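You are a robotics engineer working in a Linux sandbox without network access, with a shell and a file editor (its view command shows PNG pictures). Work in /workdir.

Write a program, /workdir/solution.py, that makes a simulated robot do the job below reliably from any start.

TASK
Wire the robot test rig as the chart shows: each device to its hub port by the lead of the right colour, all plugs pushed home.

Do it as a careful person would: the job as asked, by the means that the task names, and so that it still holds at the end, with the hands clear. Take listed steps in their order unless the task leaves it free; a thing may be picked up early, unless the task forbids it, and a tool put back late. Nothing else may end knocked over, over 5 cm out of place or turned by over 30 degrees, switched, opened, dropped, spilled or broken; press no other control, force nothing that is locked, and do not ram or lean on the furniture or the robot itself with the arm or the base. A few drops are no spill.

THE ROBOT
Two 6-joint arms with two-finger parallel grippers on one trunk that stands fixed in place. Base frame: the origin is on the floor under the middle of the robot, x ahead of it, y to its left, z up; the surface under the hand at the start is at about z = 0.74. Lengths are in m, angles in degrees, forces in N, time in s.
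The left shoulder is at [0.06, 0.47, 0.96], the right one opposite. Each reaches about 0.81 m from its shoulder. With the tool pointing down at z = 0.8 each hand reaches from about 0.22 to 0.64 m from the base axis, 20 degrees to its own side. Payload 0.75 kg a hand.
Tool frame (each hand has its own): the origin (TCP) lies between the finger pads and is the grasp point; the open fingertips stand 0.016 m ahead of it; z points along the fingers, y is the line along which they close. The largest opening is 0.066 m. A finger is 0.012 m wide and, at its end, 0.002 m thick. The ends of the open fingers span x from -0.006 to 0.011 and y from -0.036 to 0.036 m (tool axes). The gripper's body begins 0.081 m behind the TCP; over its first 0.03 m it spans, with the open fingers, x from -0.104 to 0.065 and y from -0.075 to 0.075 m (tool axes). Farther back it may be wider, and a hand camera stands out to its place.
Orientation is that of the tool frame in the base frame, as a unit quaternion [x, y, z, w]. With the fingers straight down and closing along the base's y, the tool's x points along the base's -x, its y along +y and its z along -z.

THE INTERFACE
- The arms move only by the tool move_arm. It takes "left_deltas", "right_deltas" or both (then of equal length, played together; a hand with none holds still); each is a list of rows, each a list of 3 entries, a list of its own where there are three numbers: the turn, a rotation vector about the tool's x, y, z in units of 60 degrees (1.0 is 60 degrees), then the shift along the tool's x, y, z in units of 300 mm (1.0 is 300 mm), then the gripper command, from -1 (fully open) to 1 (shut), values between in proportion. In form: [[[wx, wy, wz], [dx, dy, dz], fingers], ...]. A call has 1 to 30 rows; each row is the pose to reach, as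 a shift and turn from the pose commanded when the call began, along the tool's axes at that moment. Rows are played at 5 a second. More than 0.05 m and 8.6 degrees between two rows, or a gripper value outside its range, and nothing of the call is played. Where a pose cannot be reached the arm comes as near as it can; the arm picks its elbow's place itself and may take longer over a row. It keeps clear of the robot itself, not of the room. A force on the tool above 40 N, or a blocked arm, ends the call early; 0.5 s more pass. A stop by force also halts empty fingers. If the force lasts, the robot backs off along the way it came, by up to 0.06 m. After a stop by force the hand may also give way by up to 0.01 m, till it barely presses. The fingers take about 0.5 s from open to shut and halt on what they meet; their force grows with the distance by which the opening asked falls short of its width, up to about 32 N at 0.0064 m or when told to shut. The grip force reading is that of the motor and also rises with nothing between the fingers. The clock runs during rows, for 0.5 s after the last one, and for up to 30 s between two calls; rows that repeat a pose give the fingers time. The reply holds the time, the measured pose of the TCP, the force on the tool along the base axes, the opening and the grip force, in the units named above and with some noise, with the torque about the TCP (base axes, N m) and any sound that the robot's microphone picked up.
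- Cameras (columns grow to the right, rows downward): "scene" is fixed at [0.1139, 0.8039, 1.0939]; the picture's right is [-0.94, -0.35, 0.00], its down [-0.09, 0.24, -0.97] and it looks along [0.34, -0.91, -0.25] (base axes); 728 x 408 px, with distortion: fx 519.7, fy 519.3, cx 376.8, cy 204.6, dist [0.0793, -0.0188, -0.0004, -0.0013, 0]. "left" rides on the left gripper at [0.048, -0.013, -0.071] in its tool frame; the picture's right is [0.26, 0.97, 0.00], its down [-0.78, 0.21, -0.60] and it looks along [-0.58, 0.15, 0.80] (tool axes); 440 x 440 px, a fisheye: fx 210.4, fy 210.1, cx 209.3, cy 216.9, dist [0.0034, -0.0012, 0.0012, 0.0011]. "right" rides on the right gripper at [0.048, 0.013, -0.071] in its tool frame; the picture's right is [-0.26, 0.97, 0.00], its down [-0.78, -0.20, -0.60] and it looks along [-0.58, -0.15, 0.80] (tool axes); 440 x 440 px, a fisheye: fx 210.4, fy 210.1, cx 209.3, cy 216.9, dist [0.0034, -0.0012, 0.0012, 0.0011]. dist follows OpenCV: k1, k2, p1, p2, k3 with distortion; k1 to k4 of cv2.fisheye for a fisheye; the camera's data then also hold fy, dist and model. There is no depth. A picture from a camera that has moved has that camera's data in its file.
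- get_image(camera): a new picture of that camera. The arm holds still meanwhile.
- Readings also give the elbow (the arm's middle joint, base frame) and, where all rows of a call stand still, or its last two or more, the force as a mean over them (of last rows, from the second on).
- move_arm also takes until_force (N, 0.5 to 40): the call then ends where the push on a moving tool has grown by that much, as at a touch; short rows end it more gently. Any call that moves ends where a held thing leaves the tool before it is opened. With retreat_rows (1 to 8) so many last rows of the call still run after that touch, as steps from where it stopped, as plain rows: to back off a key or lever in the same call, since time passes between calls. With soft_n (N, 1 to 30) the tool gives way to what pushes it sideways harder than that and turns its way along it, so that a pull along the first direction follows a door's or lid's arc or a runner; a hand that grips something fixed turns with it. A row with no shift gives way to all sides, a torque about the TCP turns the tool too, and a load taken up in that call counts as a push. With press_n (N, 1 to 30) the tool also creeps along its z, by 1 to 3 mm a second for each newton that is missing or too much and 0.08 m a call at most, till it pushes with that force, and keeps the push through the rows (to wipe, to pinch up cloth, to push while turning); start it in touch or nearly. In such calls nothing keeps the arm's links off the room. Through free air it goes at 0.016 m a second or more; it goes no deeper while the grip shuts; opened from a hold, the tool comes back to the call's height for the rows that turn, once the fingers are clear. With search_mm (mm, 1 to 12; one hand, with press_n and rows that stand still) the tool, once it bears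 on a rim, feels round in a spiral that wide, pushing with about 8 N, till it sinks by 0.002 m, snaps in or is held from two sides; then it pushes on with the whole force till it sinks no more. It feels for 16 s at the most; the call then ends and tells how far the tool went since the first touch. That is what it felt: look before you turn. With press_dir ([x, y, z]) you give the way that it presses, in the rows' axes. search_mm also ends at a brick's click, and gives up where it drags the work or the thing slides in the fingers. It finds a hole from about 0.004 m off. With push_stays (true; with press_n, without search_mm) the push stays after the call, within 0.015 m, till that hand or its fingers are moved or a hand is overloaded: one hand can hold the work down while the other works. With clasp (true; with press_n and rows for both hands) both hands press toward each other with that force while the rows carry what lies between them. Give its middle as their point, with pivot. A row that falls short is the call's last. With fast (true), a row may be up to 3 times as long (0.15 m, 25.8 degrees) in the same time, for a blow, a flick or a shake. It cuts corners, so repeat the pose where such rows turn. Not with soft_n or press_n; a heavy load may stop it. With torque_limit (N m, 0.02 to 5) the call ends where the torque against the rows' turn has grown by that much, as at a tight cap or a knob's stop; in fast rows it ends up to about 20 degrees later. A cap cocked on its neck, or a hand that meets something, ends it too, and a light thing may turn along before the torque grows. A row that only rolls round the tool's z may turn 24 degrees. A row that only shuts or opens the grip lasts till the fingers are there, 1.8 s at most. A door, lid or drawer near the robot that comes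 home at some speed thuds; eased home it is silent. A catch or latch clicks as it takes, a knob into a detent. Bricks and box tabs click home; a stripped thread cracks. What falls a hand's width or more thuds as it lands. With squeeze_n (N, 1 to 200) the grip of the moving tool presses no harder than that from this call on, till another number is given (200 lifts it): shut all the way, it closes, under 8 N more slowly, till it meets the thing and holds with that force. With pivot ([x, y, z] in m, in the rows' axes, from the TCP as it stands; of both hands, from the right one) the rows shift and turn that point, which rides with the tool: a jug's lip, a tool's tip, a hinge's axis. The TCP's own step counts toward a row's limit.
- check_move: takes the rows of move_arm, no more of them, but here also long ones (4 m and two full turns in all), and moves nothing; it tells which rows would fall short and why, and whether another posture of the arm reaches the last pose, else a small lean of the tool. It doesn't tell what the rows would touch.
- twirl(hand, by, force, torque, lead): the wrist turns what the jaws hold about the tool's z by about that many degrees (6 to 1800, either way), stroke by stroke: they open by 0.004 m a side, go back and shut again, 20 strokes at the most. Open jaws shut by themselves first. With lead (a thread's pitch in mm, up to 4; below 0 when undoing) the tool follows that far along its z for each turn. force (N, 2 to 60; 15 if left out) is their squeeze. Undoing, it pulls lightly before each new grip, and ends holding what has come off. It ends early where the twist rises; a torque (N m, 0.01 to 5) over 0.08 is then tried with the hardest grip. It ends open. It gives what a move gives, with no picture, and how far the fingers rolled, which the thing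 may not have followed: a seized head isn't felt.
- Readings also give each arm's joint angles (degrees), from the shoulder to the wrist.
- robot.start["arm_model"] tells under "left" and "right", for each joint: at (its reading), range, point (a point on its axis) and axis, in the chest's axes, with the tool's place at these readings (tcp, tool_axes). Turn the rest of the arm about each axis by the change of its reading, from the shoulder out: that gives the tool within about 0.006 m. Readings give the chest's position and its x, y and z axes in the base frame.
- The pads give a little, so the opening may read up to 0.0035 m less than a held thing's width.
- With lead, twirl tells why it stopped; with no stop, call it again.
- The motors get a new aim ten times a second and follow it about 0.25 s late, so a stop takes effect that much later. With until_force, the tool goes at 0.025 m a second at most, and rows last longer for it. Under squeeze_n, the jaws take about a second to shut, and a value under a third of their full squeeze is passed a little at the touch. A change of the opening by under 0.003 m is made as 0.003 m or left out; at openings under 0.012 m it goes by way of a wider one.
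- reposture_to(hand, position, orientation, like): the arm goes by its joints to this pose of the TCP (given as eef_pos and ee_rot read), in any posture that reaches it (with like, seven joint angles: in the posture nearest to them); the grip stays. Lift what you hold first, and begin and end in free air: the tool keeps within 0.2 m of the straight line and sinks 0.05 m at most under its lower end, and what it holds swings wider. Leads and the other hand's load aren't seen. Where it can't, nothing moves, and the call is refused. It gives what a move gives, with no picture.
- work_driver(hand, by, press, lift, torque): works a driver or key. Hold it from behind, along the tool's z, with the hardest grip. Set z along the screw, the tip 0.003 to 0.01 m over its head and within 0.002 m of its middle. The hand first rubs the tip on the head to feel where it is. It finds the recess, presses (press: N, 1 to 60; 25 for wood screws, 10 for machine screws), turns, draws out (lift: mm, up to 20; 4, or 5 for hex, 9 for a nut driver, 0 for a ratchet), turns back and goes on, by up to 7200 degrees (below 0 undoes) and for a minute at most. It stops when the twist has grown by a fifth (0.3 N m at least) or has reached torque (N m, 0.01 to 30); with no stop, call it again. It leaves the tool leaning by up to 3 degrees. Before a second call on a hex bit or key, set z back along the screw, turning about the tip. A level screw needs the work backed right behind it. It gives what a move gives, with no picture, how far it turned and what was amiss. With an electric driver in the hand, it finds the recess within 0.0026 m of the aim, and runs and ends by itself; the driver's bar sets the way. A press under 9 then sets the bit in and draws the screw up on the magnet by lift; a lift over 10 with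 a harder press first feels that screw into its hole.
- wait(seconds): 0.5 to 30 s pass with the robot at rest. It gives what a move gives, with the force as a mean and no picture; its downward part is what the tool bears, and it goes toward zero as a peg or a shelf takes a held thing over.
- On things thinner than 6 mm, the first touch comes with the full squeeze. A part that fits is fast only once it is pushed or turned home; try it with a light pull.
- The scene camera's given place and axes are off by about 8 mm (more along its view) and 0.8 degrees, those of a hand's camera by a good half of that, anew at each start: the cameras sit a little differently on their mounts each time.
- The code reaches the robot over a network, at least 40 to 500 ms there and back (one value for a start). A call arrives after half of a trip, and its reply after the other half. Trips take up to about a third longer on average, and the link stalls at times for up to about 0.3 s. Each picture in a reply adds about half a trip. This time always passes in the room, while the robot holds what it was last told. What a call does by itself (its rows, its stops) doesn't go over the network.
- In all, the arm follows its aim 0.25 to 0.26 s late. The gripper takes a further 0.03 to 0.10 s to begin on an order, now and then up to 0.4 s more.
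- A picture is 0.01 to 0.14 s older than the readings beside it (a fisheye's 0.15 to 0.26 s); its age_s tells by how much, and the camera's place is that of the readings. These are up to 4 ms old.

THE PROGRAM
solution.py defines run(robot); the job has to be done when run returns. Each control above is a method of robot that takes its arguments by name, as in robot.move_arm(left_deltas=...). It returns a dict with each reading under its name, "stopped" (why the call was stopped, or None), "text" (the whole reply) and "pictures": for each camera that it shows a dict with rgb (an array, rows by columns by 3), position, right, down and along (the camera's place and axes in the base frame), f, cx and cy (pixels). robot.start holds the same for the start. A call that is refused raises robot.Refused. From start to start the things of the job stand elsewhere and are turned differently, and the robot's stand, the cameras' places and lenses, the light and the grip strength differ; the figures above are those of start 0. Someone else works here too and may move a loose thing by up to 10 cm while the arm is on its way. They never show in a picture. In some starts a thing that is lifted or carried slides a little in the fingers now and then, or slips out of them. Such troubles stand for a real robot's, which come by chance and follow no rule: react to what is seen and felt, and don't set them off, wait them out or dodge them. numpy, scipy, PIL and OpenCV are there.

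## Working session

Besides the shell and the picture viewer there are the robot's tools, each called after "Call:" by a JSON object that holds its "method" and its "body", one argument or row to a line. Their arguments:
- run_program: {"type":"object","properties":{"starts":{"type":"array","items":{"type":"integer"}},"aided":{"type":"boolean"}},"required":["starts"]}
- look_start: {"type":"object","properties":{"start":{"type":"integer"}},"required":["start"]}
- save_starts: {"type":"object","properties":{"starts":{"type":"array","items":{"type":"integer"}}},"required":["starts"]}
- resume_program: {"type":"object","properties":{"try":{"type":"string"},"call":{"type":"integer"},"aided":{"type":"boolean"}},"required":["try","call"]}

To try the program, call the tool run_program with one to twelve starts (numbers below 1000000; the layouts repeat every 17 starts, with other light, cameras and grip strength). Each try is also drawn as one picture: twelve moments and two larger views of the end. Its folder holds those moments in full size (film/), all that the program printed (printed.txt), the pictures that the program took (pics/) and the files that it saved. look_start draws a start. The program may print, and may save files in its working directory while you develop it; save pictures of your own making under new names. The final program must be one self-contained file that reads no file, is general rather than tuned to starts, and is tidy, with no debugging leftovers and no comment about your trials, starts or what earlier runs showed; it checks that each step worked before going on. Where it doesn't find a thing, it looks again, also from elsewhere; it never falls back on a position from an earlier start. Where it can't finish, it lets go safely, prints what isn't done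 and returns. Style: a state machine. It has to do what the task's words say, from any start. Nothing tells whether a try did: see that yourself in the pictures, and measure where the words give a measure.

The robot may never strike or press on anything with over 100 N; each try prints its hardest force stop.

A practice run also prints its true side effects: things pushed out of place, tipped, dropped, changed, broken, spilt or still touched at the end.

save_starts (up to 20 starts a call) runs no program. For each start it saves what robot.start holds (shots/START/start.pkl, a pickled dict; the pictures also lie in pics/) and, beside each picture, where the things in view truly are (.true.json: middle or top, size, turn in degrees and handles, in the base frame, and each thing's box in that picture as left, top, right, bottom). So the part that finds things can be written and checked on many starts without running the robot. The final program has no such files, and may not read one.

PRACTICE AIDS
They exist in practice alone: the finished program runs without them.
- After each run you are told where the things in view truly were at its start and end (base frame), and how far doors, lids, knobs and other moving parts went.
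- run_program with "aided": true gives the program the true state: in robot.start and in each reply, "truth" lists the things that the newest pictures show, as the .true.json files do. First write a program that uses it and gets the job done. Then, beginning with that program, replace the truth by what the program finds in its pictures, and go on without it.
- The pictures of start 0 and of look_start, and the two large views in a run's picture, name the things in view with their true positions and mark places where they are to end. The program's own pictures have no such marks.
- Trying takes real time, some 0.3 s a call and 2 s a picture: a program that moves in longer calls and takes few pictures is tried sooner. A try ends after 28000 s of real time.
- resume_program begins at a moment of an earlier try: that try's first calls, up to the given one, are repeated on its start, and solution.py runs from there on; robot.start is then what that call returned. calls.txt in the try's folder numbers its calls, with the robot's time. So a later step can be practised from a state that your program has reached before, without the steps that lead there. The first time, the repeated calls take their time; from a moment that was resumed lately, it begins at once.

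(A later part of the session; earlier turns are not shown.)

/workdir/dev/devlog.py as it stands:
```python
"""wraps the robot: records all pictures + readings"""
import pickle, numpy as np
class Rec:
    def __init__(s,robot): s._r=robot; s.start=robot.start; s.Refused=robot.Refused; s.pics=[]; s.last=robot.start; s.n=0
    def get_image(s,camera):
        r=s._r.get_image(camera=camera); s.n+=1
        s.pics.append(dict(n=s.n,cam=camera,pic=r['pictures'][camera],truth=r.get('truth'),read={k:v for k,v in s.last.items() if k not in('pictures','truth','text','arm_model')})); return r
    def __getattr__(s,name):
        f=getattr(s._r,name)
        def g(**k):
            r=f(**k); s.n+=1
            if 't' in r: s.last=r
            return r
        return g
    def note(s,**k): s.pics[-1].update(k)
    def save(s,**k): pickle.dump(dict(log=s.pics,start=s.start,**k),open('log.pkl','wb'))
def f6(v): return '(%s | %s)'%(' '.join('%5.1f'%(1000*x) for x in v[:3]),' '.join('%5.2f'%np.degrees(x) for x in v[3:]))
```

```bash
cd /workdir/dev; cat parts/c_arm.py
```

```text
# ---------------------------------------------------------------------------------- the arms

JOINTS = [0, 1, 3, 4, 5, 6]
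FULL_OPENING = 66 * MM


class Chain:
    """An arm's joints as the robot describes them."""

    def __init__(self, start, side):
        model, chest = start["arm_model"][side], np.array(start["chest position"])
        self.at = np.radians(model["at"])[JOINTS]
        self.range = np.radians(model["range"])[JOINTS]
        self.points = np.array(model["point"])[JOINTS] + chest
        self.axes = unit(np.array(model["axis"])[JOINTS])
        self.tool = pose(model["tcp"] + chest, Rotation.from_matrix(np.array(model["tool_axes"]).T).as_rotvec())

    def forward(self, angles):
        """The tool's pose, and a point on each joint's axis with its direction."""
        frame, points, axes = np.eye(4), [], []
        for point, axis, turn in zip(self.points, self.axes, angles - self.at):
            points.append(apply(frame, point))
            axes.append(frame[:3, :3] @ axis)
            frame = frame @ turn_about(point, axis * turn)
        return frame @ self.tool, np.array(points), np.array(axes)

    def solve(self, target, angles):
        """The angles next to those given that reach the target, and whether they do."""
        for _ in range(25):
            tool, points, axes = self.forward(angles)
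            miss = np.r_[target[:3, 3] - tool[:3, 3], cv2.Rodrigues(target[:3, :3] @ tool[:3, :3].T)[0].ravel()]
            if np.abs(miss).max() < 2e-5:
                return angles, True
            slopes = np.vstack([np.cross(axes, tool[:3, 3] - points).T, axes.T])
            step = np.linalg.solve(slopes.T @ slopes + 1e-5 * np.eye(6), slopes.T @ miss)
            angles = angles + step / max(1, np.abs(step).max() / 0.3)
        return angles, False

    def ease(self, angles):
        """How far the joints are from their limits, from a stretched elbow and from a straight wrist."""
        return min((angles - self.range[:, 0]).min(), (self.range[:, 1] - angles).min(), angles[2] - 25 * DEG, angles[4] - 4 * DEG)

    def nudge(self, angles, by):
        """How the tool moves, in the base frame, when the joints turn on by so much."""
        return self.forward(angles + by)[0] @ inv(self.forward(angles)[0])

    def levers(self, angles):
        """The lever of the hand's weight about each joint."""
        tool, points, axes = self.forward(angles)
        return (np.cross(apply(tool, [0, 0, -0.11]) - points, [0, 0, -1]) * axes).sum(1)


class Fingers:
    """The fingers' shape in the hand's frame, y counted outward from the pad."""

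    EDGES = np.array([[(6.3, 0.1, 16), (0, 0.1, 16)], [(-3.4, 0.5, 12), (-22.5, 5.8, -40)],
                      [(8.4, 3.4, 13), (15.9, 20.1, -25)]]) * MM
    COUNTS = (6, 24, 20)
    SOLIDS = [np.array(solid) * MM for solid in (
        [(7.8, 0, 16), (-2, 0, 16), (7.8, 2.2, 16), (-28, 7, -54), (18, 6, -38), (18, 27, -38), (18, 6, -60)],
        [(-28, 7, -54), (-22, 7, -74), (18, 6, -38), (18, 28, -38), (26, 7, -45), (26, 30, -45), (27, 7, -56),
         (27, 30, -56), (17, 7, -74), (17, 31, -74)])]

    BLOCKS = [((-104, 65), (-75, 75), (-81, -111)), ((30, 70), (-32, 32), (-62, -95))]

    @staticmethod
    def placed(points, opening, sign):
        return (points + [0, opening / 2, 0]) * [1, sign, 1]

    @classmethod
    def hull(cls, opening):
        """Points all over the fingers, the gripper's body and the camera."""
        solids = [cls.placed(solid, opening, sign) for solid in cls.SOLIDS for sign in (1, -1)]
        solids += [np.array(list(itertools.product(*sides))) * MM for sides in cls.BLOCKS]
        return np.vstack([np.linspace(*pair, 9) for solid in solids for pair in itertools.combinations(solid, 2)])

    @classmethod
    def outline(cls, opening):
        """Points on the fingers' outline, its direction, a point further inside for each, and their edge's number."""
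        rows = []
        for sign, (edge, ((first, last), count)) in itertools.product((1, -1), enumerate(zip(cls.EDGES, cls.COUNTS))):
            for point in np.linspace(first, last, count):
                inner = np.array([2 * MM, 1.5 * MM + (16 * MM - point[2]) / 4, point[2] - MM])
                rows.append((cls.placed(point, opening, sign), unit(last - first) * [1, sign, 1],
                             cls.placed(inner, opening, sign), 2 * edge + (sign > 0)))
        return [np.array(column) for column in zip(*rows)]

    @classmethod
    def locate(cls, views, guess):
        """Fits the hand's pose as seen from its camera to pictures, each given with its opening."""
        outlines = [cls.outline(opening) for _, opening in views]

        def outward(picture, outline, frame):
            pixels, normals = picture.normals(outline[0], outline[1], frame)
            return pixels, normals * np.sign(((pixels - picture.project(outline[2], frame)) * normals).sum(1))[:, None]

        def contrast(frame):
            total = 0
            for (picture, _), outline in zip(views, outlines):
                pixels, normals = outward(picture, outline, frame)
                inside, outside = (sample(picture.rgb, pixels + offset * normals)[:, 1] for offset in (-3.5, 3.5))
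                total += (np.clip((outside - inside) / 50, 0, 1) * (inside < 80)).sum()
            return total

        def measure(frame, reach):
            found = []
            for number, ((picture, _), outline) in enumerate(zip(views, outlines)):
                pixels, normals = outward(picture, outline, frame)
                pixels, seen = picture.find_edges(pixels, normals, reach, lambda inside, outside: (
                    (inside.max(-1) < 85) * np.clip((outside[..., 1] - inside[..., 1] - 25) / 50, 0, 1)))
                found.append((outline[0][seen], pixels[seen], normals[seen], outline[3][seen] + 10 * number))
            return [np.concatenate(column) for column in zip(*found)]

        across = np.arange(-9, 10, 1.5) * MM
        guess = max((shifted(guess, shift) for shift in itertools.product(across, across, across[::2] * 1.5)), key=contrast)
        return Fit(views[0][0], guess, spread(5 * MM, 0.4 * DEG), measure, (6, 4, 3, 2))

    @classmethod
    def mask(cls, picture, hand, opening):
        """Marks in the picture what the fingers, the gripper's body and the lens's rim hide."""
        rows, columns = picture.clear.shape
        grid = np.stack(np.meshgrid(np.arange(columns, dtype=float), np.arange(rows, dtype=float)), axis=-1)
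        hidden = (np.linalg.norm(grid - picture.centre, axis=-1) > 1.08 * picture.focal[0]).astype(np.uint8)
        hidden[picture.rays(grid) @ hand[:3, 2] < 0.03] = 1
        for sign, solid in itertools.product((1, -1), cls.SOLIDS):
            corners = apply(hand, cls.placed(solid, opening, sign))
            flat = corners @ hand[:3, :3] @ np.array([[0.6, 0, -0.8], [0, 1, 0], [0.8, 0, 0.6]])
            ring = corners[cv2.convexHull((flat[:, :2] / np.abs(flat[:, 2:])).astype(np.float32), returnPoints=False).ravel()]
            border = np.linspace(ring, np.roll(ring, -1, axis=0), 6, axis=1).reshape(-1, 3)
            cv2.fillPoly(hidden, [picture.pixels(border).round().astype(np.int32)], 1)
        picture.clear = 2 - hidden - cv2.dilate(hidden, cv2.getStructuringElement(cv2.MORPH_ELLIPSE, (9, 9)))


class Calibration:
    """Where the rig stands and how the arms' readings err, estimated from the views of the rig.

    The values are the rig's x, y, z and yaw, then for each arm its joints' offsets, their sag under
    the hand's weight, and the error of the camera's mount. Each view also has some play of its own.
    """

    ARM = np.r_[np.array([1.5, 2, 2, 3, 3, 3]) * DEG, np.array([0.01, 3, 3, 4, 3, 0.01]) * DEG,
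                2.5 * MM, 2.5 * MM, 4.5 * MM, [0.4 * DEG] * 3]
    PRIOR = np.diag(np.r_[25 * MM, 25 * MM, 2 * MM, 4 * DEG, ARM, ARM] ** -2.0)
    PLAY = spread(1.0 * MM, 0.2 * DEG)

    def __init__(self, rig):
        self.guess = np.r_[rig[:3, 3], heading(rig), np.zeros(2 * len(self.ARM))]
        self.values, self.information, self.views = self.guess.copy(), self.PRIOR, []

    def rig(self, values=None):
        values = self.values if values is None else values
        return pose(values[:3], (0, 0, values[3]))

    def camera(self, arm, angles, read, values=None):
        """The true pose of an arm's camera that is read at `read`."""
        own = (self.values if values is None else values)[4:].reshape(2, -1)[int(arm.sign < 0)]
        return arm.chain.nudge(angles, own[:6] + own[6:12] * arm.chain.levers(angles)) @ read @ from_six(own[12:])

    def seen(self, arm, angles, read, values):
        """The rig's pose as the camera should see it."""
        return inv(self.camera(arm, angles, read, values)) @ self.rig(values)

    def observe(self, arm, picture, model, empty, learn=True):
        """Finds the rig in a picture, sets the picture's pose by it and learns from it. Returns the fit or None."""
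        view = arm, picture.angles, picture.read
        frame = self.seen(*view, self.values)
        slopes = np.stack([to_six(inv(frame) @ self.seen(*view, self.values + step)) / 1e-6
                           for step in 1e-6 * np.eye(len(self.values))], axis=1)
        hand = inv(frame) @ arm.hand
        play = np.stack([to_six(hand @ from_six(step) @ inv(hand)) / 1e-6 for step in 1e-6 * np.eye(6)], axis=1)
        play = play @ self.PLAY @ play.T
        covariance = slopes @ np.linalg.solve(self.information, slopes.T) + 4 * play
        fit = model.locate(picture, frame, covariance, empty)
        if fit and learn:
            self.views.append((view, fit.frame, fit.information, fit.pull, slopes, play))
            self.adjust()
        picture.pose = self.rig() @ inv(fit.frame if fit else frame)
        return fit

    def adjust(self):
        """Fits the values to all views, trusting those less that disagree with the rest."""
        for first in (True, False, False):
            information, pull = self.PRIOR, self.PRIOR @ (self.values - self.guess)
            for view, frame, own_information, own_pull, slopes, play in self.views:
                miss = to_six(inv(frame) @ self.seen(*view, self.values))
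                soften = np.linalg.inv(np.eye(6) + own_information @ play)
                trust = 1 if first else min(1, 15 / max(miss @ soften @ own_information @ miss, 1))
                information = information + trust * slopes.T @ soften @ own_information @ slopes
                pull = pull + trust * slopes.T @ soften @ (own_information @ miss + own_pull)
            self.values, self.information = self.values - np.linalg.solve(information, pull), information


class Arm:
    """One arm, moved in terms of where its fingers truly are, with its joints' friction allowed for."""

    SLACK = np.array([0.11, 0.0, 0.35, 0.08, 0.1, 0.08]) * DEG
    TURNING = np.array([0.04, 0.07, 0.15, 0.2, 0.2, 0.2]) * DEG
    MOST_LAG = np.r_[[10 * MM] * 3, [2 * DEG] * 3]
    COMPLIANCE = np.array([0.32, 0.16, 0.16, 0.65, 0.36, 3.0]) * DEG

    def __init__(self, robot, side, calibration):
        self.robot, self.side, self.sign, self.calibration = robot, side, SIDES[side], calibration
        self.chain = Chain(robot.start, side)
        self.take(robot.start)
        self.command = self.read
        self.mount = inv(self.read) @ Picture(robot.start["pictures"][side]).read
        self.hand = inv(self.mount)
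        self.opening = self.width
        self.way, self.lag = np.ones(6), np.eye(4)
        self.anchor = np.eye(4)
        self.park = hand_pose((0.3, self.sign * 0.42, 0.96))
        self.rest = self.chain.solve(hand_pose((0.36, self.sign * 0.25, 0.86)), self.angles)[0]

    def take(self, reply):
        """Keeps a reply's readings."""
        self.reply = reply
        self.read = pose(reply[self.side + "_eef_pos"], Rotation.from_quat(reply[self.side + "_ee_rot"]).as_rotvec())
        self.angles = self.chain.solve(self.read, np.radians(reply[self.side + "_joint angles"])[JOINTS])[0]
        self.force = np.array(reply[self.side + "_contact_force"])
        self.width = reply[self.side + "_gripper_width"]

    def true_pose(self, angles, read):
        return self.anchor @ self.calibration.camera(self, angles, read @ self.mount) @ self.hand

    @property
    def pose(self):
        return self.true_pose(self.angles, self.read)

    def reading_for(self, target, angles):
        """The reading and joint angles at which the hand is truly at the target, and whether it gets there."""
        read, reached = target, False
        for _ in range(3):
            read = target @ inv(self.true_pose(angles, read)) @ read
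            angles, reached = self.chain.solve(read, angles)
        return read, angles, reached

    def play(self, commands, hold=0, **options):
        """Plays commanded poses as rows. Returns why the robot stopped early, or None."""
        commands = list(commands) + [commands[-1]] * hold
        grip = float(np.clip(1 - 2 * self.opening / FULL_OPENING, -1, 1))
        for first in range(0, len(commands), 30):
            rows = [to_six(inv(self.command) @ command) for command in commands[first:first + 30]]
            rows = [[(row[3:] / (60 * DEG)).tolist(), (row[:3] / 0.3).tolist(), grip] for row in rows]
            self.take(self.robot.move_arm(**{self.side + "_deltas": rows}, **options))
            self.command = commands[first + len(rows) - 1]
            if self.reply["stopped"]:
                self.command = self.read
                return self.reply["stopped"]
        return None

    @staticmethod
    def between(start, end, step, angle=7 * DEG):
        """Poses from after `start` to `end`, at most `step` and `angle` apart."""
        turn = to_six(end @ inv(start))[3:]
        count = int(max(1, np.ceil(np.linalg.norm(end[:3, 3] - start[:3, 3]) / step), np.ceil(np.linalg.norm(turn) / angle)))
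        out = [pose(turn=turn * part) @ start for part in np.arange(1, count + 1) / count]
        for frame, position in zip(out, np.linspace(start[:3, 3], end[:3, 3], count + 1)[1:]):
            frame[:3, 3] = position
        return out

    def friction(self, angles, way):
        """By how much each joint's aim has to lead it for it to move that way."""
        shoulder = 0.8 if way[1] > 0 else 0.2 - 2.9 * abs(self.chain.levers(angles)[1])
        return way * self.SLACK + np.eye(6)[1] * shoulder * DEG

    def move(self, *targets, step=30 * MM, hold=1, force=None, point=(0, 0, 0)):
        """Moves the hand through the targets. Returns why the robot stopped early, or None.

        With `force`, the soft joints are wound up so that the hand presses with it at its `point`.
        """
        commands, last, angles = [], self.pose, self.angles
        furthest = angles
        for target in targets:
            for frame in self.between(last, target, step):
                read, angles, _ = self.reading_for(frame, angles)
                if force is None:
                    self.way = np.where((furthest - angles) * self.way > self.TURNING, -self.way, self.way)
                    furthest = np.where((angles - furthest) * self.way > 0, angles, furthest)
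                lead = self.friction(angles, self.way)
                if force is not None:
                    _, points, axes = self.chain.forward(angles)
                    lead = lead + self.COMPLIANCE * (np.cross(axes, apply(read, point) - points) @ force)
                commands.append(self.chain.nudge(angles, lead) @ read @ self.lag)
            last = target
        stopped = self.play(self.spaced(commands), hold)
        if force is None and not stopped:
            lag = to_six(inv(self.chain.nudge(self.angles, self.friction(self.angles, self.way)) @ self.read) @ self.command)
            self.lag = from_six(np.clip(lag, -self.MOST_LAG, self.MOST_LAG))
        return stopped

    def reach(self, targets, angles):
        """The joint angles after going through the targets from `angles`, and the least ease on the way."""
        last, least = self.chain.forward(angles)[0], np.inf
        for target in targets:
            read = target @ inv(self.true_pose(angles, last)) @ last
            for frame in self.between(last, read, 80 * MM, 25 * DEG):
                angles, reached = self.chain.solve(frame, angles)
                least = min(least, self.chain.ease(angles) if reached else -np.inf)
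                if least < 0:
                    return angles, least
            last = read
        return angles, least

    def spaced(self, commands):
        """The commands with rows put in where two lie too far apart."""
        out = [self.command]
        for command in commands:
            change = to_six(inv(out[-1]) @ command)
            close = np.linalg.norm(change[:3]) < 48 * MM and np.linalg.norm(change[3:]) < 8.3 * DEG
            out += [command] if close else self.between(out[-1], command, 45 * MM)
        return out[1:]

    def grip(self, opening, hold=2):
        self.opening = opening
        return self.play([self.command], hold)

    def look(self):
        """A picture from this hand, with the fingers masked and the pose that the calibration gives."""
        picture = Picture(self.robot.get_image(camera=self.side)["pictures"][self.side])
        picture.angles = self.angles
        self.read = picture.read @ inv(self.mount)
        picture.pose = self.calibration.camera(self, picture.angles, picture.read)
        Fingers.mask(picture, self.hand, self.width)
        return picture


def hand_pose(position, yaw=0.0, pitch=0.0):
    """The hand pointing down, then pitched so that its fingers point ahead, then turned by yaw."""
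    return pose(position, (0, 0, yaw)) @ pose(turn=(0, np.pi - pitch, 0))
```

```bash
cd /workdir/dev; cat parts/d_job.py
```

```text
def grip_on_plug(pitch, lift=1.5 * MM, along=-3 * MM):
    """The hand's pose in the frame of a plug that it holds, the fingertips `lift` above the plug's underside."""
    height = lift - PlugModel.HALF[2] + 7.8 * MM * np.sin(pitch) + 16 * MM * np.cos(pitch)
    return hand_pose((along, 0, height), 0, pitch)


# ---------------------------------------------------------------------------------- the job

WIRING = {"red": 0, "yellow": 1, "white": 2, "orange": 3, "blue": 4, "black": 5}
STRADDLE, LET_GO = 28 * MM, 22 * MM
UP = np.array([0, 0, 1.0])


@dataclass
class Plan:
    """How a plug is to be taken and plugged in."""
    arm: Arm
    grip: np.ndarray
    roll: float
    cost: float


class Job:
    """The state machine: each state is a method that returns the next one."""

    TRAVEL_Z = TABLE_Z + 0.09
    CHART = np.array([[0.1, -0.22, 0, 0.3, 0.22, 0.35]])

    def __init__(self, robot):
        self.robot, self.model = robot, RigModel()
        self.calibration = Calibration(self.model.search([Picture(data) for data in robot.start["pictures"].values()]))
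        self.arms = [Arm(robot, side, self.calibration) for side in SIDES]
        self.plugs = {colour: PlugModel(colour) for colour in WIRING}
        self.loose = {colour: [] for colour in WIRING}
        self.filled, self.tries = set(), collections.Counter()
        self.arm = self.plug = self.socket = self.target = self.plan = self.held = self.taken = None

    def run(self):
        state = self.survey
        while state:
            state = state()

    # ------------------------------------------------------------------------------ what is where

    @property
    def rig(self):
        return self.calibration.rig()

    def open_sockets(self, colour):
        return [socket for socket in (WIRING[colour], WIRING[colour] + len(DEVICE_Y)) if socket not in self.filled]

    def seat(self, socket, roll=0.0):
        """The pose of a plug that is home in the socket."""
        return self.rig @ pose((-PlugModel.HALF[0], SOCKET_Y[socket], SOCKET_Z), (roll, 0, 0))

    def flat(self, plug):
        """The plug's pose, set flat on the table."""
        return pose((plug[0, 3], plug[1, 3], self.rig[2, 3] + PlugModel.HALF[2]), (0, 0, heading(plug)))

    def look(self, colours=(), anchor=False):
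        """Takes a picture with the working arm, and notes the rig and the loose plugs of these colours."""
        arm = self.arm
        picture = arm.look()
        picture.rig = self.calibration.observe(arm, picture, self.model, set(range(len(SOCKET_Y))) - self.filled, not anchor)
        camera = self.calibration.camera(arm, picture.angles, picture.read)
        arm.anchor = picture.pose @ inv(camera) if anchor else np.eye(4)
        picture.pose = arm.anchor @ camera
        for colour in colours:
            self.note(picture, colour)
        return picture

    def note(self, picture, colour):
        """Brings the list of that colour's loose plugs up to date with a picture."""
        plug, camera = self.plugs[colour], inv(picture.pose)
        seated = [apply(camera, self.seat(socket)[:3, 3]) for socket in self.filled if socket % len(DEVICE_Y) == WIRING[colour]]
        picture.found = [fit for fit in plug.on_table(picture, self.rig)
                         if all(np.linalg.norm(np.cross(unit(fit.frame[:3, 3]), place)) > 10 * MM for place in seated)]
        kept = [old for old in self.loose[colour] if not plug.missing(picture, camera @ old.pose)]
        self.loose[colour] = distinct(sorted(picture.found + kept, key=lambda fit: -fit.quality), 14 * MM)

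    def pending(self):
        return [colour for colour in WIRING if self.open_sockets(colour)]

    # ------------------------------------------------------------------------------ ways to move

    def clear_of_rig(self, hand, opening):
        """Whether the hand at that pose keeps clear of the rig, the chart and the table."""
        points = apply(inv(self.rig) @ hand, Fingers.hull(opening))[:, None]
        boxes = np.vstack([self.model.BOXES, self.model.TOPPINGS, self.CHART])
        return not ((points > boxes[:, :3] - 3 * MM) & (points < boxes[:, 3:] + 3 * MM)).all(-1).any() and points[..., 2].min() > 0

    def use(self, arm):
        """Makes this the working arm, with the other one parked."""
        if arm is not self.arm:
            for other in self.arms:
                if other is not arm:
                    self.arm = other
                    self.travel(other.park)
            self.arm = arm

    def travel(self, target):
        """Takes the empty hand to the target, above everything on the table."""
        start = self.arm.pose
        height = max(self.TRAVEL_Z, min(start[2, 3], target[2, 3]))
        raised = [shifted(end, UP * max(0, height - end[2, 3])) for end in (start, target)]
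        way = [*raised, target]
        if self.arm.reach(way, self.arm.angles)[1] < 0:
            way[1:1] = [hand_pose((raised[0][:3, 3] + raised[1][:3, 3]) / 2)]
        self.arm.move(*way, hold=2)

    def best_plan(self, plug, socket):
        """The easiest way to take a plug that lies at this pose to the socket, or None."""
        plans = []
        for arm, pitch in itertools.product(self.arms, np.array([15, 20, 10, 25, 30, 35]) * DEG):
            grip = grip_on_plug(pitch)
            hand = self.flat(plug) @ grip
            angles, ease = arm.reach([shifted(hand, UP * 0.06), hand], arm.rest)
            if ease < 0 or not self.clear_of_rig(hand, STRADDLE):
                continue
            for roll in -arm.sign * np.arange(0, 31, 5) * DEG:
                home = self.seat(socket, roll) @ grip
                least = min(ease, arm.reach([shifted(hand, UP * 0.06), shifted(home, (-0.03, 0, 0.03)), shifted(home, (0.012, 0, 0))], angles)[1])
                if least > 0 and self.clear_of_rig(home, LET_GO):
                    cost = abs(pitch - 16 * DEG) + abs(roll) + 3 * max(0, 14 * DEG - least) + 5 * DEG * (arm is not self.arm)
                    plans.append(Plan(arm, grip, roll, cost))
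                    if least > 14 * DEG:
                        break
        return min(plans, key=lambda plan: plan.cost, default=None)

    # ------------------------------------------------------------------------------ the states

    def survey(self):
        """Each hand finds its own fingers, then views the rig and the leads from several poses."""
        for arm in self.arms:
            self.use(arm)
            self.travel(hand_pose((0.32, arm.sign * 0.3, 0.86)))
            views = []
            for opening in (20 * MM, FULL_OPENING):
                arm.grip(opening, 3)
                views.append((arm.look(), arm.width))
            arm.hand = Fingers.locate(views, arm.hand).frame
            pictures = []
            for back, aside, height, yaw, pitch in ((100, 270, 140, 0, 20), (100, 160, 140, -25, 25), (100, 70, 120, 20, 25),
                                                    (70, 130, 90, 0, 20), (70, 300, 90, 10, 15), (110, 370, 150, 0, 0),
                                                    (120, 220, 150, 0, 0), (130, 70, 150, 0, 5)):
                x, y = self.rig[:2, 3]
                place = (x - back * MM, arm.sign * max(arm.sign * y + aside * MM, 0.04), TABLE_Z + height * MM)
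                arm.move(hand_pose(place, arm.sign * yaw * DEG, pitch * DEG), hold=3)
                pictures.append(self.look())
            for picture, colour in itertools.product(pictures[-3:], WIRING):
                self.note(picture, colour)
        return self.choose

    def choose(self):
        """Picks the next plug and its socket, and plans the way."""
        colours = [colour for colour in self.pending() if self.tries[colour] < 4]
        if not colours:
            return self.finish
        colour = min(colours, key=lambda colour: (len(self.open_sockets(colour)), ORDER.index(colour)))
        self.plug, sockets = self.plugs[colour], sorted(self.open_sockets(colour), key=lambda socket: SOCKET_Y[socket])
        self.tries[colour] += 1
        lying = sorted(self.loose[colour][:len(sockets)], key=lambda fit: fit.pose[1, 3])
        if not lying:
            return self.search
        self.target, self.socket = max(((fit.pose, socket) for fit, socket in zip(lying, sockets)),
                                       key=lambda pair: abs(pair[0][1, 3] - self.seat(pair[1])[1, 3]))
        return self.approach

    def search(self):
        """Looks over the table, from its lead's side on, till the wanted plug is seen."""
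        colour, middle = self.plug.colour, self.seat(WIRING[self.plug.colour])[1, 3]
        for back, y in itertools.product((0.09, 0.2), sorted(np.arange(-0.45, 0.46, 0.15), key=lambda y: abs(y - middle))):
            self.use(self.arms[int(y < 0)])
            self.arm.opening = FULL_OPENING
            self.travel(hand_pose((self.rig[0, 3] - back, y, TABLE_Z + 0.14)))
            self.look(self.pending())
            if self.loose[colour]:
                break
        return self.choose

    def approach(self):
        """Hovers over the plug till a picture shows it lying where the hand is aimed."""
        for _ in range(4):
            self.plan = self.best_plan(self.target, self.socket)
            if self.plan is None:
                print("no plan")
                return self.choose
            self.use(self.plan.arm)
            self.arm.opening = STRADDLE + 8 * MM
            hover = shifted(self.flat(self.target) @ self.plan.grip, UP * 0.045)
            if distance(self.arm.pose, hover) < 0.03:
                self.arm.move(hover, hold=2)
            else:
                self.travel(hover)
            found = self.look([self.plug.colour]).found
            found = [fit.pose for fit in found if distance(fit.pose, self.target) < 0.035]
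            if not found:
                self.loose[self.plug.colour] = [fit for fit in self.loose[self.plug.colour] if distance(fit.pose, self.target) > 0.02]
                return self.choose
            aimed, self.target = self.target, min(found, key=lambda plug: distance(plug, self.target))
            if distance(aimed, self.target) < 8 * MM and abs(wrap(heading(aimed) - heading(self.target))) < 12 * DEG:
                return self.grasp
        return self.choose

    def grasp(self):
        """Lowers the fingers round the plug, shuts them and lifts it."""
        arm, hand = self.arm, self.flat(self.target) @ self.plan.grip
        arm.opening = STRADDLE
        for height in (20, 9, 3, 0):
            arm.move(shifted(hand, UP * height * MM), step=10 * MM)
        arm.grip(0, 3)
        offset = to_six(self.plan.grip @ inv(arm.pose) @ self.flat(self.target)) * [1, 0, 1, 0, 1, 0]
        self.held = self.taken = inv(self.plan.grip) @ from_six(offset)
        self.loose[self.plug.colour] = [fit for fit in self.loose[self.plug.colour] if distance(fit.pose, self.target) > 0.014]
        for fit in itertools.chain(*self.loose.values()):
            fit.quality *= 0.3
        if not self.holding():
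            return self.withdraw
        arm.move(shifted(arm.pose, UP * 0.05), step=15 * MM, hold=2)
        return self.carry if self.check_hold(self.look()) else self.set_down

    def holding(self):
        return 11.5 * MM < self.arm.width < 14.5 * MM

    def check_hold(self, picture):
        """Measures how the plug sits in the fingers. Returns whether it is still fit to be plugged in."""
        fit = self.plug.fit(picture, self.arm.hand @ self.taken, PlugModel.HELD, (8, 5, 3, 2)) if self.holding() else None
        if fit:
            self.held = inv(self.arm.hand) @ fit.frame
        return fit is not None

    def aim(self, depth, aside=0.0, rise=0.0):
        """The hand's pose that puts the plug's tip so deep into the socket, and so far off its middle."""
        return self.seat(self.socket, self.plan.roll) @ pose((depth - self.plug.length, aside, rise)) @ inv(self.held)

    def tip(self):
        """Where the plug's tip is, from the socket's mouth."""
        return apply(inv(self.seat(self.socket, self.plan.roll)) @ self.arm.pose @ self.held, self.plug.tip) - [PlugModel.HALF[0], 0, 0]

    def press(self, place, force):
        """Sends the plug's tip to that place, pressing along the socket. Returns whether it snapped home."""
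        self.arm.move(self.aim(*place), step=2 * MM, hold=2, force=force * self.rig[:3, 0], point=apply(self.held, self.plug.tip))
        return "snap" in str(self.arm.reply.get("heard"))

    def carry(self):
        """Brings the plug before its socket."""
        self.arm.move(shifted(self.aim(-35 * MM), UP * 0.025), self.aim(-30 * MM), self.aim(-17 * MM), step=20 * MM, hold=2)
        return self.enter if self.check_hold(self.look(anchor=True)) else self.set_down

    def enter(self):
        """Feels for the socket's mouth with a light push, at the aim first and then above and below it."""
        arm = self.arm
        for rise in np.array([0, 2.5, -2.5, 5, -5]) * MM:
            for depth in np.array([-11, -6, -3, -2, -1.5]) * MM:
                arm.move(self.aim(depth, 0, rise), step=3 * MM, hold=2)
                if depth > -4 * MM and np.linalg.norm(self.tip()[1:] - [0, rise]) < 1.1 * MM:
                    break
            self.press((3 * MM, 0, rise), 4)
            if self.tip()[0] < 2.2 * MM:
                self.press(self.tip() + [MM, 0, 0], 11)
            if self.tip()[0] > 2.0 * MM:
                return self.push
            arm.move(self.aim(-24 * MM, 0, rise), self.aim(-17 * MM, 0, rise), step=6 * MM, hold=2)
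            if not self.check_hold(self.look(anchor=True)):
                break
        return self.set_down

    def push(self):
        """Pushes harder step by step till the plug snaps home."""
        line = self.tip()[1:]
        for force in (12, 17, 21, 25, 28, 31):
            if self.press((min(self.tip()[0] + 2 * MM, self.plug.length), *line), force):
                self.filled.add(self.socket)
                return self.release
            if self.arm.reply["stopped"]:
                break
        self.arm.move(self.aim(-17 * MM, *line), step=5 * MM, hold=2)
        return self.set_down

    def release(self):
        """Takes the push off, lets the plug go and backs away."""
        arm = self.arm
        arm.move(arm.pose, force=np.zeros(3))
        arm.grip(LET_GO, 2)
        arm.move(arm.pose @ pose((0, 0, -0.04)), step=10 * MM)
        arm.opening = FULL_OPENING
        place = self.seat(self.socket)[:3, 3]
        self.travel(hand_pose((place[0] - 0.07, place[1], TABLE_Z + 0.13), 0, 10 * DEG))
        self.look(self.pending())
        return self.choose

    def set_down(self):
        """Lays the plug on the table again."""
        arm = self.arm
        if self.holding():
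            plug = self.flat(arm.pose @ self.held)
            plug[0, 3] = min(plug[0, 3], self.rig[0, 3] - 0.08)
            arm.move(shifted(plug @ inv(self.held), UP * 0.04), shifted(plug @ inv(self.held), UP * 2 * MM), step=12 * MM)
        return self.withdraw

    def withdraw(self):
        """Opens the fingers, rises and looks again."""
        arm = self.arm
        arm.grip(STRADDLE, 2)
        arm.move(shifted(arm.pose, UP * max(0.01, self.TRAVEL_Z - arm.pose[2, 3])), step=15 * MM, hold=2)
        arm.grip(FULL_OPENING, 1)
        self.look(self.pending())
        return self.choose

    def finish(self):
        """Parks the working arm and tells what is not done."""
        self.travel(self.arm.park)
        for colour in self.pending():
            print(f"Not done: the {colour} lead is not plugged in at both ends.")


ORDER = ["white", "yellow", "red", "orange", "blue", "black"]


def run(robot):
    Job(robot).run()
```

```bash
cd /workdir/dev; cat devjob.py replay.py show.py build.sh; cat ../solution.py; cat ../runs/015_start0/printed.txt | cut -c1-220 | tail -150
```

```text
"""debug wrapper: logs states, moves and pictures"""
import sol, time, pickle, traceback
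from sol import *
from devlog import *
np.set_printoptions(precision=1,suppress=True,linewidth=200)
MOVES=[]
_play=Arm.play
def play(s,commands,hold=0,**o):
    q0=s.angles; c0=s.command; r=_play(s,commands,hold,**o); J=JOB[0] if JOB else None
    MOVES.append(dict(side=s.side,state=J and J.state,q0=q0,q=s.angles,c0=c0,cmd=commands[-1],read=s.read,pose=s.pose,n=len(commands),hold=hold,force=s.force,torque=np.array(s.reply[s.side+'_torque']),way=s.way.copy(),lag=s.lag,width=s.width,call=J and J.robot.n,t=s.reply['t']))
    if r or s.reply.get('heard'): print('    !',J.robot.n,r and r[:70],s.reply.get('heard'),s.force)
    if J and J.state in VERBOSE and J.held is not None and J.state in('enter','push'): print('      tip',J.tip()*1000,s.force,round(s.width*1000,1))
    return r
Arm.play=play
_move=Arm.move
def move(s,*T,**o):
    r=_move(s,*T,**o); MOVES[-1]['target']=T[-1]; e=(s.pose[:3,3]-T[-1][:3,3])*1000
    if np.linalg.norm(e)>10 or JOB[0].state in VERBOSE and JOB[0].state=='grasp': print('      off',e,np.degrees(s.angles).round())
    return r
Arm.move=move
JOB=[]; VERBOSE=['push']
class Dev(Job):
    state=''
    def run(s):
        JOB[:]=[s]; state=s.survey
        while state:
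            s.state=state.__name__; n=s.robot.n; state=state()
            x=''
            if s.state=='choose' and s.target is not None: x='%s -> %s at %s %.0f'%(s.plug.colour,s.socket,s.target[:2,3]*1000,np.degrees(heading(s.target)))
            if s.state=='approach' and s.plan: x='%s pitch %.0f roll %.0f cost %.0f at %s %.0f'%(s.plan.arm.side,np.degrees(np.arcsin(s.plan.grip[0,2])),np.degrees(s.plan.roll),np.degrees(s.plan.cost),s.target[:2,3]*1000,np.degrees(heading(s.target)))
            if s.state=='enter': x=str(s.tip()*1000)
            if s.state=='survey': x=str(s.rig[:3,3]*1000)+str({c:len(v) for c,v in s.loose.items()})
            print('%s [c%d-%d p%d] %s'%(s.state,n,s.robot.n,len(s.robot.pics)-1,x))
    def look(s,*a,**k):
        p=super().look(*a,**k); s.robot.note(pose=p.pose,hand=s.arm.hand,tag=s.state,rig=s.rig,width=s.arm.width,filled=set(s.filled),colour=s.plug and s.plug.colour,target=s.target,socket=s.socket,held=s.held,rigfit=p.rig and int(p.rig.agreeing.sum()))
        if not p.rig and s.state in('carry','enter','survey'): print('    no rig fit',len(s.robot.pics)-1)
        return p
    def check_hold(s,p,*a,**k):
        h=s.held; r=super().check_hold(p,*a,**k); s.robot.note(plug=s.arm.hand@s.held)
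        print('    hold',r,f6(to_six(s.plan.grip@h)),'->',f6(to_six(s.plan.grip@s.held)),round(s.arm.width*1000,1)); return r
def run(robot,cls=Dev):
    robot=Rec(robot); t=time.time(); j=cls(robot)
    try: j.run()
    finally: print('filled',sorted(j.filled),'real %.0f s'%(time.time()-t)); robot.save(moves=MOVES)
from sol import *
from lg import *
from devlog import f6
class Fake:
    def __init__(s,start): s.start=start
def setup(L):
    model=RigModel(); cal=Calibration(model.search([Picture(p) for p in L['start']['pictures'].values()]))
    arms={s:Arm(Fake(L['start']),s,cal) for s in SIDES}
    return model,cal,arms
def pic(l,A):
    r=dict(l['read']); A.take(r); p=Picture(l['pic']); p.angles=A.angles; A.read=p.read@inv(A.mount)
    if 'hand' in l: A.hand=l['hand']
    p.pose=A.calibration.camera(A,p.angles,p.read); Fingers.mask(p,A.hand,A.width); return p
COL=['red','yellow','white','orange','blue','black']
def truth_plugs(tr):
    out=[]
    for t in tr or []:
        if t['name'].endswith('plug') and 'yaw' in t:
            h=np.radians(t['yaw']+90); c=t['name'].split()[0]; d=np.array([np.cos(h),np.sin(h),0])
            out.append((c,np.array(t['centre'])+(-0.001 if c in('white','orange') else 0.001)*d,h))
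    return out
def crop(p,m,frame,fit=None,half=40,z=4):
    c=p.project(np.zeros(3),frame); M=np.array([[z,0,-(c[0]-half)*z],[0,z,-(c[1]-half)*z]])
    im=cv2.warpAffine(p.rgb.clip(0,255).astype(np.uint8),M,(2*half*z,2*half*z),flags=cv2.INTER_CUBIC)
    for q in p.project(m.outline(frame)[0],frame): cv2.circle(im,tuple(int(round(v)) for v in M@[*q,1]),1,(255,0,255),-1)
    if fit is not None:
        for q in fit.pixels: cv2.circle(im,tuple(int(round(v)) for v in M@[*q,1]),1,(0,255,255),-1)
    return im
def logged(l):
    p=Picture(l['pic']); p.pose=l['pose']; Fingers.mask(p,l['hand'],l['width']); return p
import sys
from replay import *
def show(run,sel=None,tags=None,half=70,z=3,cols=4,out='a.png',full=False):
    L=load(run); ims=[];lab=[]
    for i,l in enumerate(L['log']):
        if sel is not None and i not in sel: continue
        if tags and l.get('tag') not in tags: continue
        p=Picture(l['pic'])
        if full: im=p.rgb.clip(0,255).astype(np.uint8)
        elif 'plug' in l: im=crop(p,PlugModel(l['colour']),l['plug'],None,half,z)
        else:
            c=p.project(np.array([0,0,.012]),l['hand']); M=np.array([[z,0,-(c[0]-half)*z],[0,z,-(c[1]-half)*z]])
            im=cv2.warpAffine(p.rgb.clip(0,255).astype(np.uint8),M,(2*half*z,2*half*z),flags=cv2.INTER_CUBIC)
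        ims.append(im); lab.append('%d %s'%(i,l.get('tag','')))
    grid(ims,out,cols=cols,labels=lab)
if __name__=='__main__': exec('show(%s)'%sys.argv[1])
cat /workdir/dev/parts/*.py > /workdir/dev/sol.py
import sys; sys.path.insert(0,'/workdir/dev')
from devjob import *
VERBOSE[:]=['push','enter','grasp']
approach [c137-139 p36] left pitch 15 roll 0 cost 1 at [385.3 212.4] 6
      off [-1.5 -1.  -0.1] [ 45.  27. 114. -21.  31.  67.]
      off [ 0.9 -0.3  3.8] [ 45.  28. 114. -22.  30.  69.]
      off [ 4.4 -2.7  9.6] [ 45.  28. 113. -24.  29.  70.]
      off [ 6.  -3.8 12.1] [ 44.  28. 113. -23.  29.  70.]
    ! 144 stopped in row 1 (left hand): the force on the tool passed its limit a None [ 1.5 -1.5 -1.7]
grasp [c139-144 p36] 
      off [ -8.4   7.8 -12.1] [ 44.  21. 113. -18.  38.  63.]
withdraw [c144-148 p37] 
choose [c148-148 p37] red -> 0 at [383.9 207.7] 2
approach [c148-150 p38] left pitch 15 roll 0 cost 1 at [384. 208.] 3
      off [ 0.8 -0.1 -1.6] [ 45.  27. 114. -21.  31.  64.]
      off [ 1.1 -1.4  3.2] [ 45.  28. 114. -22.  29.  65.]
      off [ 1.9 -2.1  8.5] [ 45.  28. 114. -23.  28.  66.]
      off [ 3.  -2.9 11. ] [ 45.  28. 114. -23.  28.  66.]
      off [ -7.    6.8 -10.9] [ 45.  23. 113. -18.  36.  60.]
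    hold True ( -2.7   0.0  -5.7 |  0.00  0.24  0.00) -> ( -1.2   0.2  -6.1 |  0.06  0.59 -0.29) 13.0
grasp [c150-157 p39] 
    hold True ( -1.2   0.2  -6.1 |  0.06  0.59 -0.29) -> ( -0.8   0.4  -5.8 |  0.06  0.47 -0.16) 12.8
carry [c157-159 p40] 
      tip [-11.3   0.7   0.2] [-4.5  2.1  1.5] 12.8
      tip [-5.6  1.   0.2] [-4.   1.7  0.7] 12.8
      tip [-3.3 -0.3 -0.7] [-3.   1.   1.8] 12.8
      tip [ 2.6 -0.2  1. ] [-8.6  2.3  1.9] 12.8
enter [c159-163 p40] [ 2.6 -0.2  1. ]
      tip [4.7 0.  1.2] [-14.1   1.3  -2.1] 12.8
      tip [ 6.6 -0.4  1. ] [-19.4   2.2  -0.6] 12.8
    ! 166 None snap [-20.1   1.7  -3.3]
      tip [10.6 -0.4  1.6] [-20.1   1.7  -3.3] 12.8
push [c163-166 p40] 
release [c166-171 p41] 
choose [c171-171 p41] red -> 6 at [389.9 175.1] -47
approach [c171-173 p42] left pitch 15 roll 0 cost 1 at [390.8 177.1] -48
      off [-2.9  1.6 -4.3] [ 41.  28. 112.   4.  26. -10.]
      off [ 1.4 -2.   2.4] [ 41.  29. 112.   5.  23. -12.]
      off [ 0.3 -0.3 -0.5] [ 41.  30. 112.   5.  22. -12.]
      off [-0.4  0.5 -0.3] [ 41.  31. 112.   6.  22. -13.]
      off [ 0.2  1.2 -2. ] [ 41.  24. 111.   4.  30. -12.]
    hold True (  0.7   0.0   0.5 |  0.00 -0.03  0.00) -> (  0.2   0.2   0.2 |  0.06  0.07 -0.23) 12.8
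grasp [c173-180 p43] 
    hold True (  0.2   0.2   0.2 |  0.06  0.07 -0.23) -> ( -0.8   0.1   0.2 |  0.11  0.03 -0.23) 12.8
carry [c180-182 p44] 
      tip [-11.2  -0.7   0.5] [-4.7  6.1  1.8] 12.8
      tip [-6.   0.2 -0.6] [-3.   2.3  1.5] 12.8
      tip [-3.5  0.  -0.3] [-4.8  5.7  0.9] 12.8
      tip [ 2.8 -0.3  0.9] [-9.   4.9  0.9] 12.8
enter [c182-186 p44] [ 2.8 -0.3  0.9]
      tip [ 5.5 -0.4  0.9] [-17.1   6.1   0.6] 12.8
    ! 188 None snap [-14.2   2.7  -2. ]
      tip [10.3 -0.1  1.4] [-14.2   2.7  -2. ] 12.8
push [c186-188 p44] 
release [c188-193 p45] 
choose [c193-193 p45] orange -> 3 at [ 346.6 -107.6] -27
approach [c193-196 p46] right pitch 15 roll 0 cost 6 at [ 347.4 -105.6] -25
      off [0.  2.9 0.3] [ 58.  36.  93. -19.  52.  98.]
      off [0.1 2.3 1.1] [ 58.  38.  94. -20.  51.  98.]
      off [ 0.  -0.3 -0.1] [ 58.  38.  94. -20.  50.  99.]
      off [-0.6 -0.7 -1.2] [ 58.  39.  94. -20.  50.  99.]
      off [ 0.7  0.  -1.3] [ 58.  33.  93. -18.  57.  96.]
    hold True (  0.1   0.0   1.1 |  0.00  0.02  0.00) -> ( -0.4  -0.0   1.3 | -0.06 -0.02  0.18) 12.8
grasp [c196-203 p47] 
    hold True ( -0.4  -0.0   1.3 | -0.06 -0.02  0.18) -> (  0.3  -0.2   1.2 | -0.09  0.21  0.29) 12.8
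carry [c203-205 p48] 
      tip [-11.6   1.5  -0.4] [-4.  -3.6  1.8] 12.8
      tip [-6.2 -0.6  0.2] [-4.5 -3.6  0.3] 12.8
      tip [-2.9  0.7 -0.4] [-4.5 -4.4  1.9] 12.8
      tip [ 3.5 -0.1 -0.7] [-8.9 -3.4  1. ] 12.8
enter [c205-209 p48] [ 3.5 -0.1 -0.7]
      tip [ 7.2 -0.1 -0.8] [-9.7 -1.  -3. ] 12.8
      tip [10.1  0.2 -0.9] [-19.4  -4.9   0.3] 12.8
    ! 212 None snap [-21.2  -2.7  -0.8]
      tip [14.1  0.3 -0.6] [-21.2  -2.7  -0.8] 12.8
push [c209-212 p48] 
release [c212-217 p49] 
choose [c217-217 p49] orange -> 9 at [386.2 -49.2] 43
approach [c217-219 p50] right pitch 20 roll 5 cost 10 at [386.7 -49. ] 44
      off [ 0.2 -0.7 -1. ] [52. 38. 92. -5. 33. 16.]
      off [-1.2  1.6  0.8] [53. 39. 92. -7. 32. 17.]
      off [-0.3  0.9 -1. ] [53. 40. 91. -6. 32. 17.]
      off [ 0.9 -0.4  0.6] [52. 40. 92. -5. 31. 16.]
      off [-0.1 -1.2 -1.9] [52. 35. 91. -5. 37. 14.]
    hold True ( -0.3   0.0  -0.6 |  0.00  0.07  0.00) -> ( -0.2  -0.2  -0.4 | -0.08  0.05  0.20) 13.0
grasp [c219-226 p51] 
    hold True ( -0.2  -0.2  -0.4 | -0.08  0.05  0.20) -> ( -0.4  -0.0  -0.5 | -0.11  0.40  0.68) 13.0
carry [c226-228 p52] 
      tip [-11.1   0.7  -0.9] [-5.  -6.5  0.2] 13.0
      tip [-5.9  0.2 -0.1] [-5.  -6.6  1.3] 13.0
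      tip [-3.5 -0.7  0.4] [-4.5 -6.4  0.5] 13.0
      tip [ 3.5 -0.2 -0.6] [-9.9 -7.3  1.2] 12.8
enter [c228-232 p52] [ 3.5 -0.2 -0.6]
      tip [ 8.3 -0.  -0.7] [-13.3  -4.8   0.4] 12.8
    ! 234 None snap [-16.1  -3.5  -0.6]
      tip [14.2  0.2 -0.7] [-16.1  -3.5  -0.6] 12.8
push [c232-234 p52] 
release [c234-239 p53] 
choose [c239-239 p53] blue -> 10 at [ 382.2 -303.9] 19
approach [c239-241 p54] right pitch 15 roll 0 cost 5 at [ 382.4 -303.5] 18
      off [-0.7 -1.6  0.8] [ 28.  18. 130.  -7.  21.  19.]
      off [-0.7  0.6 -1. ] [ 28.  20. 130. -11.  19.  23.]
      off [0.5 0.7 1. ] [ 28.  21. 130. -10.  17.  23.]
      off [-0.5 -0.2 -0.2] [ 28.  22. 130. -10.  17.  21.]
      off [-0.3 -1.3 -2.4] [ 28.  13. 129.  -7.  26.  19.]
    hold True ( -0.6   0.0  -0.2 |  0.00 -0.04  0.00) -> (  0.5  -0.1  -0.2 | -0.08  0.05  0.20) 12.8
grasp [c241-248 p55] 
    hold True (  0.5  -0.1  -0.2 | -0.08  0.05  0.20) -> (  0.6  -0.2   0.1 | -0.07 -0.06  0.20) 12.8
carry [c248-250 p56] 
      tip [-9.5 -0.1 -0.2] [-1.2 -2.7  0.9] 12.8
      tip [-6.5  1.4  0.6] [-5.5 -6.7  0.5] 12.8
      tip [-3.   0.3 -0.1] [-5.8 -7.2  0.1] 12.8
      tip [ 2.1  0.6 -0.3] [-10.  -6.   2.] 12.8
      tip [ 2.7  0.6 -0.4] [-12.5  -4.4   0.6] 12.8
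enter [c250-255 p56] [ 2.7  0.6 -0.4]
      tip [ 4.7  0.7 -0.3] [-12.9  -2.9   1.9] 12.8
    ! 257 None snap [-16.6  -3.2  -1. ]
      tip [ 9.5  0.8 -0.5] [-16.6  -3.2  -1. ] 12.8
push [c255-257 p56] 
release [c257-262 p57] 
choose [c262-262 p57] blue -> 4 at [ 395.4 -313.9] -65
approach [c262-264 p58] right pitch 15 roll 0 cost 1 at [ 395.6 -313.8] -67
      off [-2.5 -2.3 -1.8] [ 32.  26. 115. -21.  47. 117.]
      off [2.  0.9 0.7] [ 32.  28. 114. -21.  45. 118.]
      off [-0.1  0.5  1.6] [ 32.  28. 115. -22.  44. 119.]
      off [-1.3  0.1 -0.4] [ 32.  29. 115. -22.  44. 119.]
      off [-0.2 -1.3 -2.7] [ 32.  22. 114. -19.  51. 115.]
    hold True (  0.3   0.0   0.7 |  0.00  0.02  0.00) -> ( -0.0   0.1   0.8 | -0.07  0.23  0.46) 13.0
grasp [c264-271 p59] 
    hold True ( -0.0   0.1   0.8 | -0.07  0.23  0.46) -> (  0.0   0.1   0.8 | -0.10  0.06  0.41) 12.8
carry [c271-273 p60] 
      tip [-10.3  -0.2  -0.2] [-4.  -3.   1.1] 12.8
      tip [-5.  -0.5  0. ] [-4.7 -2.7  0.1] 12.8
      tip [-4.2  0.4  0.5] [-4.3 -2.   1.2] 12.8
      tip [1.9 0.2 0. ] [-13.   -4.4   4.4] 12.8
      tip [3.9 0.3 0.1] [-15.3  -3.7   2.9] 12.8
enter [c273-278 p60] [3.9 0.3 0.1]
    ! 279 None snap [-13.9  -2.7   1.8]
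      tip [ 7.8  0.2 -0.1] [-13.9  -2.7   1.8] 12.8
push [c278-279 p60] 
release [c279-284 p61] 
choose [c284-284 p61] black -> 5 at [ 390.  -214.1] -1
approach [c284-286 p62] right pitch 15 roll 0 cost 1 at [ 390.  -214.1] -1
choose [c286-286 p62] black -> 5 at [ 391.1 -152.1] 0
approach [c286-288 p63] right pitch 15 roll 0 cost 1 at [ 391.1 -152.1] 0
choose [c288-288 p63] black -> 5 at [ 390.2 -214.5] -2
approach [c288-290 p64] right pitch 15 roll 0 cost 1 at [ 390.2 -214.5] -2
choose [c290-290 p64] black -> 5 at [ 390.2 -214.5] -2
search [c290-296 p67] 
choose [c296-296 p67] black -> 5 at [ 390.2 -214.5] -2
Not done: the black lead is not plugged in at both ends.
finish [c296-297 p67] 
filled [0, 1, 2, 3, 4, 6, 7, 8, 9, 10] real 239 s
```

```bash
cd /workdir/dev; cat lg.py devlog.py; python show.py "15,[36,37,38,62,63,64],full=True,cols=3"; sed -n 1,75p ../runs/015_start0/printed.txt | cut -c1-200 | grep -v "tip\|off"
```

```text
import pickle, numpy as np, cv2
from PIL import Image, ImageDraw
def load(run): 
    import glob
    return pickle.load(open(glob.glob(f'/workdir/runs/{run:03d}_*/log.pkl')[0],'rb'))
def grid(ims,out,cols=3,scale=1.0,labels=None,interp=cv2.INTER_CUBIC):
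    ims=[cv2.resize(np.ascontiguousarray(i),None,fx=scale,fy=scale,interpolation=interp if scale>=1 else cv2.INTER_AREA) if scale!=1 else i.copy() for i in ims]
    w=max(i.shape[1] for i in ims);h=max(i.shape[0] for i in ims)
    W=np.zeros((h*((len(ims)+cols-1)//cols),w*min(cols,len(ims)),3),np.uint8)
    for k,i in enumerate(ims):
        if i.ndim==2: i=np.dstack([i]*3)
        i=np.ascontiguousarray(i)
        if labels: cv2.putText(i,str(labels[k]),(2,12),0,0.4,(255,255,0),1)
        W[h*(k//cols):h*(k//cols)+i.shape[0],w*(k%cols):w*(k%cols)+i.shape[1]]=i
    Image.fromarray(W).save('/workdir/v/'+out)
"""wraps the robot: records all pictures + readings"""
import pickle, numpy as np
class Rec:
    def __init__(s,robot): s._r=robot; s.start=robot.start; s.Refused=robot.Refused; s.pics=[]; s.last=robot.start; s.n=0
    def get_image(s,camera):
        r=s._r.get_image(camera=camera); s.n+=1
        s.pics.append(dict(n=s.n,cam=camera,pic=r['pictures'][camera],truth=r.get('truth'),read={k:v for k,v in s.last.items() if k not in('pictures','truth','text','arm_model')})); return r
    def __getattr__(s,name):
        f=getattr(s._r,name)
        def g(**k):
            r=f(**k); s.n+=1
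            if 't' in r: s.last=r
            return r
        return g
    def note(s,**k): s.pics[-1].update(k)
    def save(s,**k): pickle.dump(dict(log=s.pics,start=s.start,**k),open('log.pkl','wb'))
def f6(v): return '(%s | %s)'%(' '.join('%5.1f'%(1000*x) for x in v[:3]),' '.join('%5.2f'%np.degrees(x) for x in v[3:]))
survey [c0-44 p19] [492.2   4.5 739.4]{'red': 2, 'yellow': 2, 'white': 2, 'orange': 2, 'blue': 2, 'black': 2}
choose [c44-44 p19] white -> 2 at [341.6 111.2] 26
approach [c44-47 p20] left pitch 15 roll 0 cost 6 at [346.2 114.8] 27
    hold True ( -1.2   0.0   0.4 |  0.00  0.16  0.00) -> (  0.8   0.3   0.7 |  0.04  0.28 -0.16) 12.8
grasp [c47-54 p21] 
    hold True (  0.8   0.3   0.7 |  0.04  0.28 -0.16) -> (  1.1   0.4   0.8 |  0.02  0.24 -0.39) 12.8
carry [c54-56 p22] 
enter [c56-61 p22] [ 3.8  0.2 -0.4]
    ! 64 None snap [-19.5   1.8  -3. ]
push [c61-64 p22] 
release [c64-69 p23] 
choose [c69-69 p23] white -> 8 at [387.2  55.4] -43
approach [c69-71 p24] left pitch 20 roll -5 cost 9 at [388.3  56.7] -44
    hold True ( -1.6   0.0  -1.2 |  0.00  0.69  0.00) -> ( -0.9   0.3  -1.1 |  0.09  0.93 -0.26) 13.0
grasp [c71-78 p25] 
    hold True ( -0.9   0.3  -1.1 |  0.09  0.93 -0.26) -> ( -0.6   0.3  -0.9 |  0.06  1.02 -0.37) 12.8
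carry [c78-80 p26] 
enter [c80-84 p26] [3.1 0.9 0. ]
    ! 87 None snap [-20.8   4.2  -0.8]
push [c84-87 p26] 
release [c87-92 p27] 
choose [c92-92 p27] yellow -> 7 at [440.3 253.3] 23
approach [c92-94 p28] left pitch 15 roll 0 cost 1 at [440.  253.9] 25
    hold True ( -1.9   0.0  -1.1 |  0.00 -0.11  0.00) -> ( -0.4   0.2  -0.9 |  0.10  0.13 -0.44) 13.0
grasp [c94-101 p29] 
    hold True ( -0.4   0.2  -0.9 |  0.10  0.13 -0.44) -> ( -0.1   0.3  -0.2 |  0.00 -0.27  0.11) 13.0
carry [c101-103 p30] 
enter [c103-107 p30] [ 3.4  1.2 -0.2]
    ! 109 None snap [-21.7   7.2   4.6]
push [c107-109 p30] 
release [c109-114 p31] 
choose [c114-114 p31] yellow -> 1 at [415.6 305.5] 46
approach [c114-116 p32] left pitch 15 roll 0 cost 1 at [416.2 307.3] 49
    hold True (  1.3   0.0   0.2 |  0.00 -0.01  0.00) -> (  2.1   0.0   0.2 |  0.07  0.30 -0.49) 12.8
```

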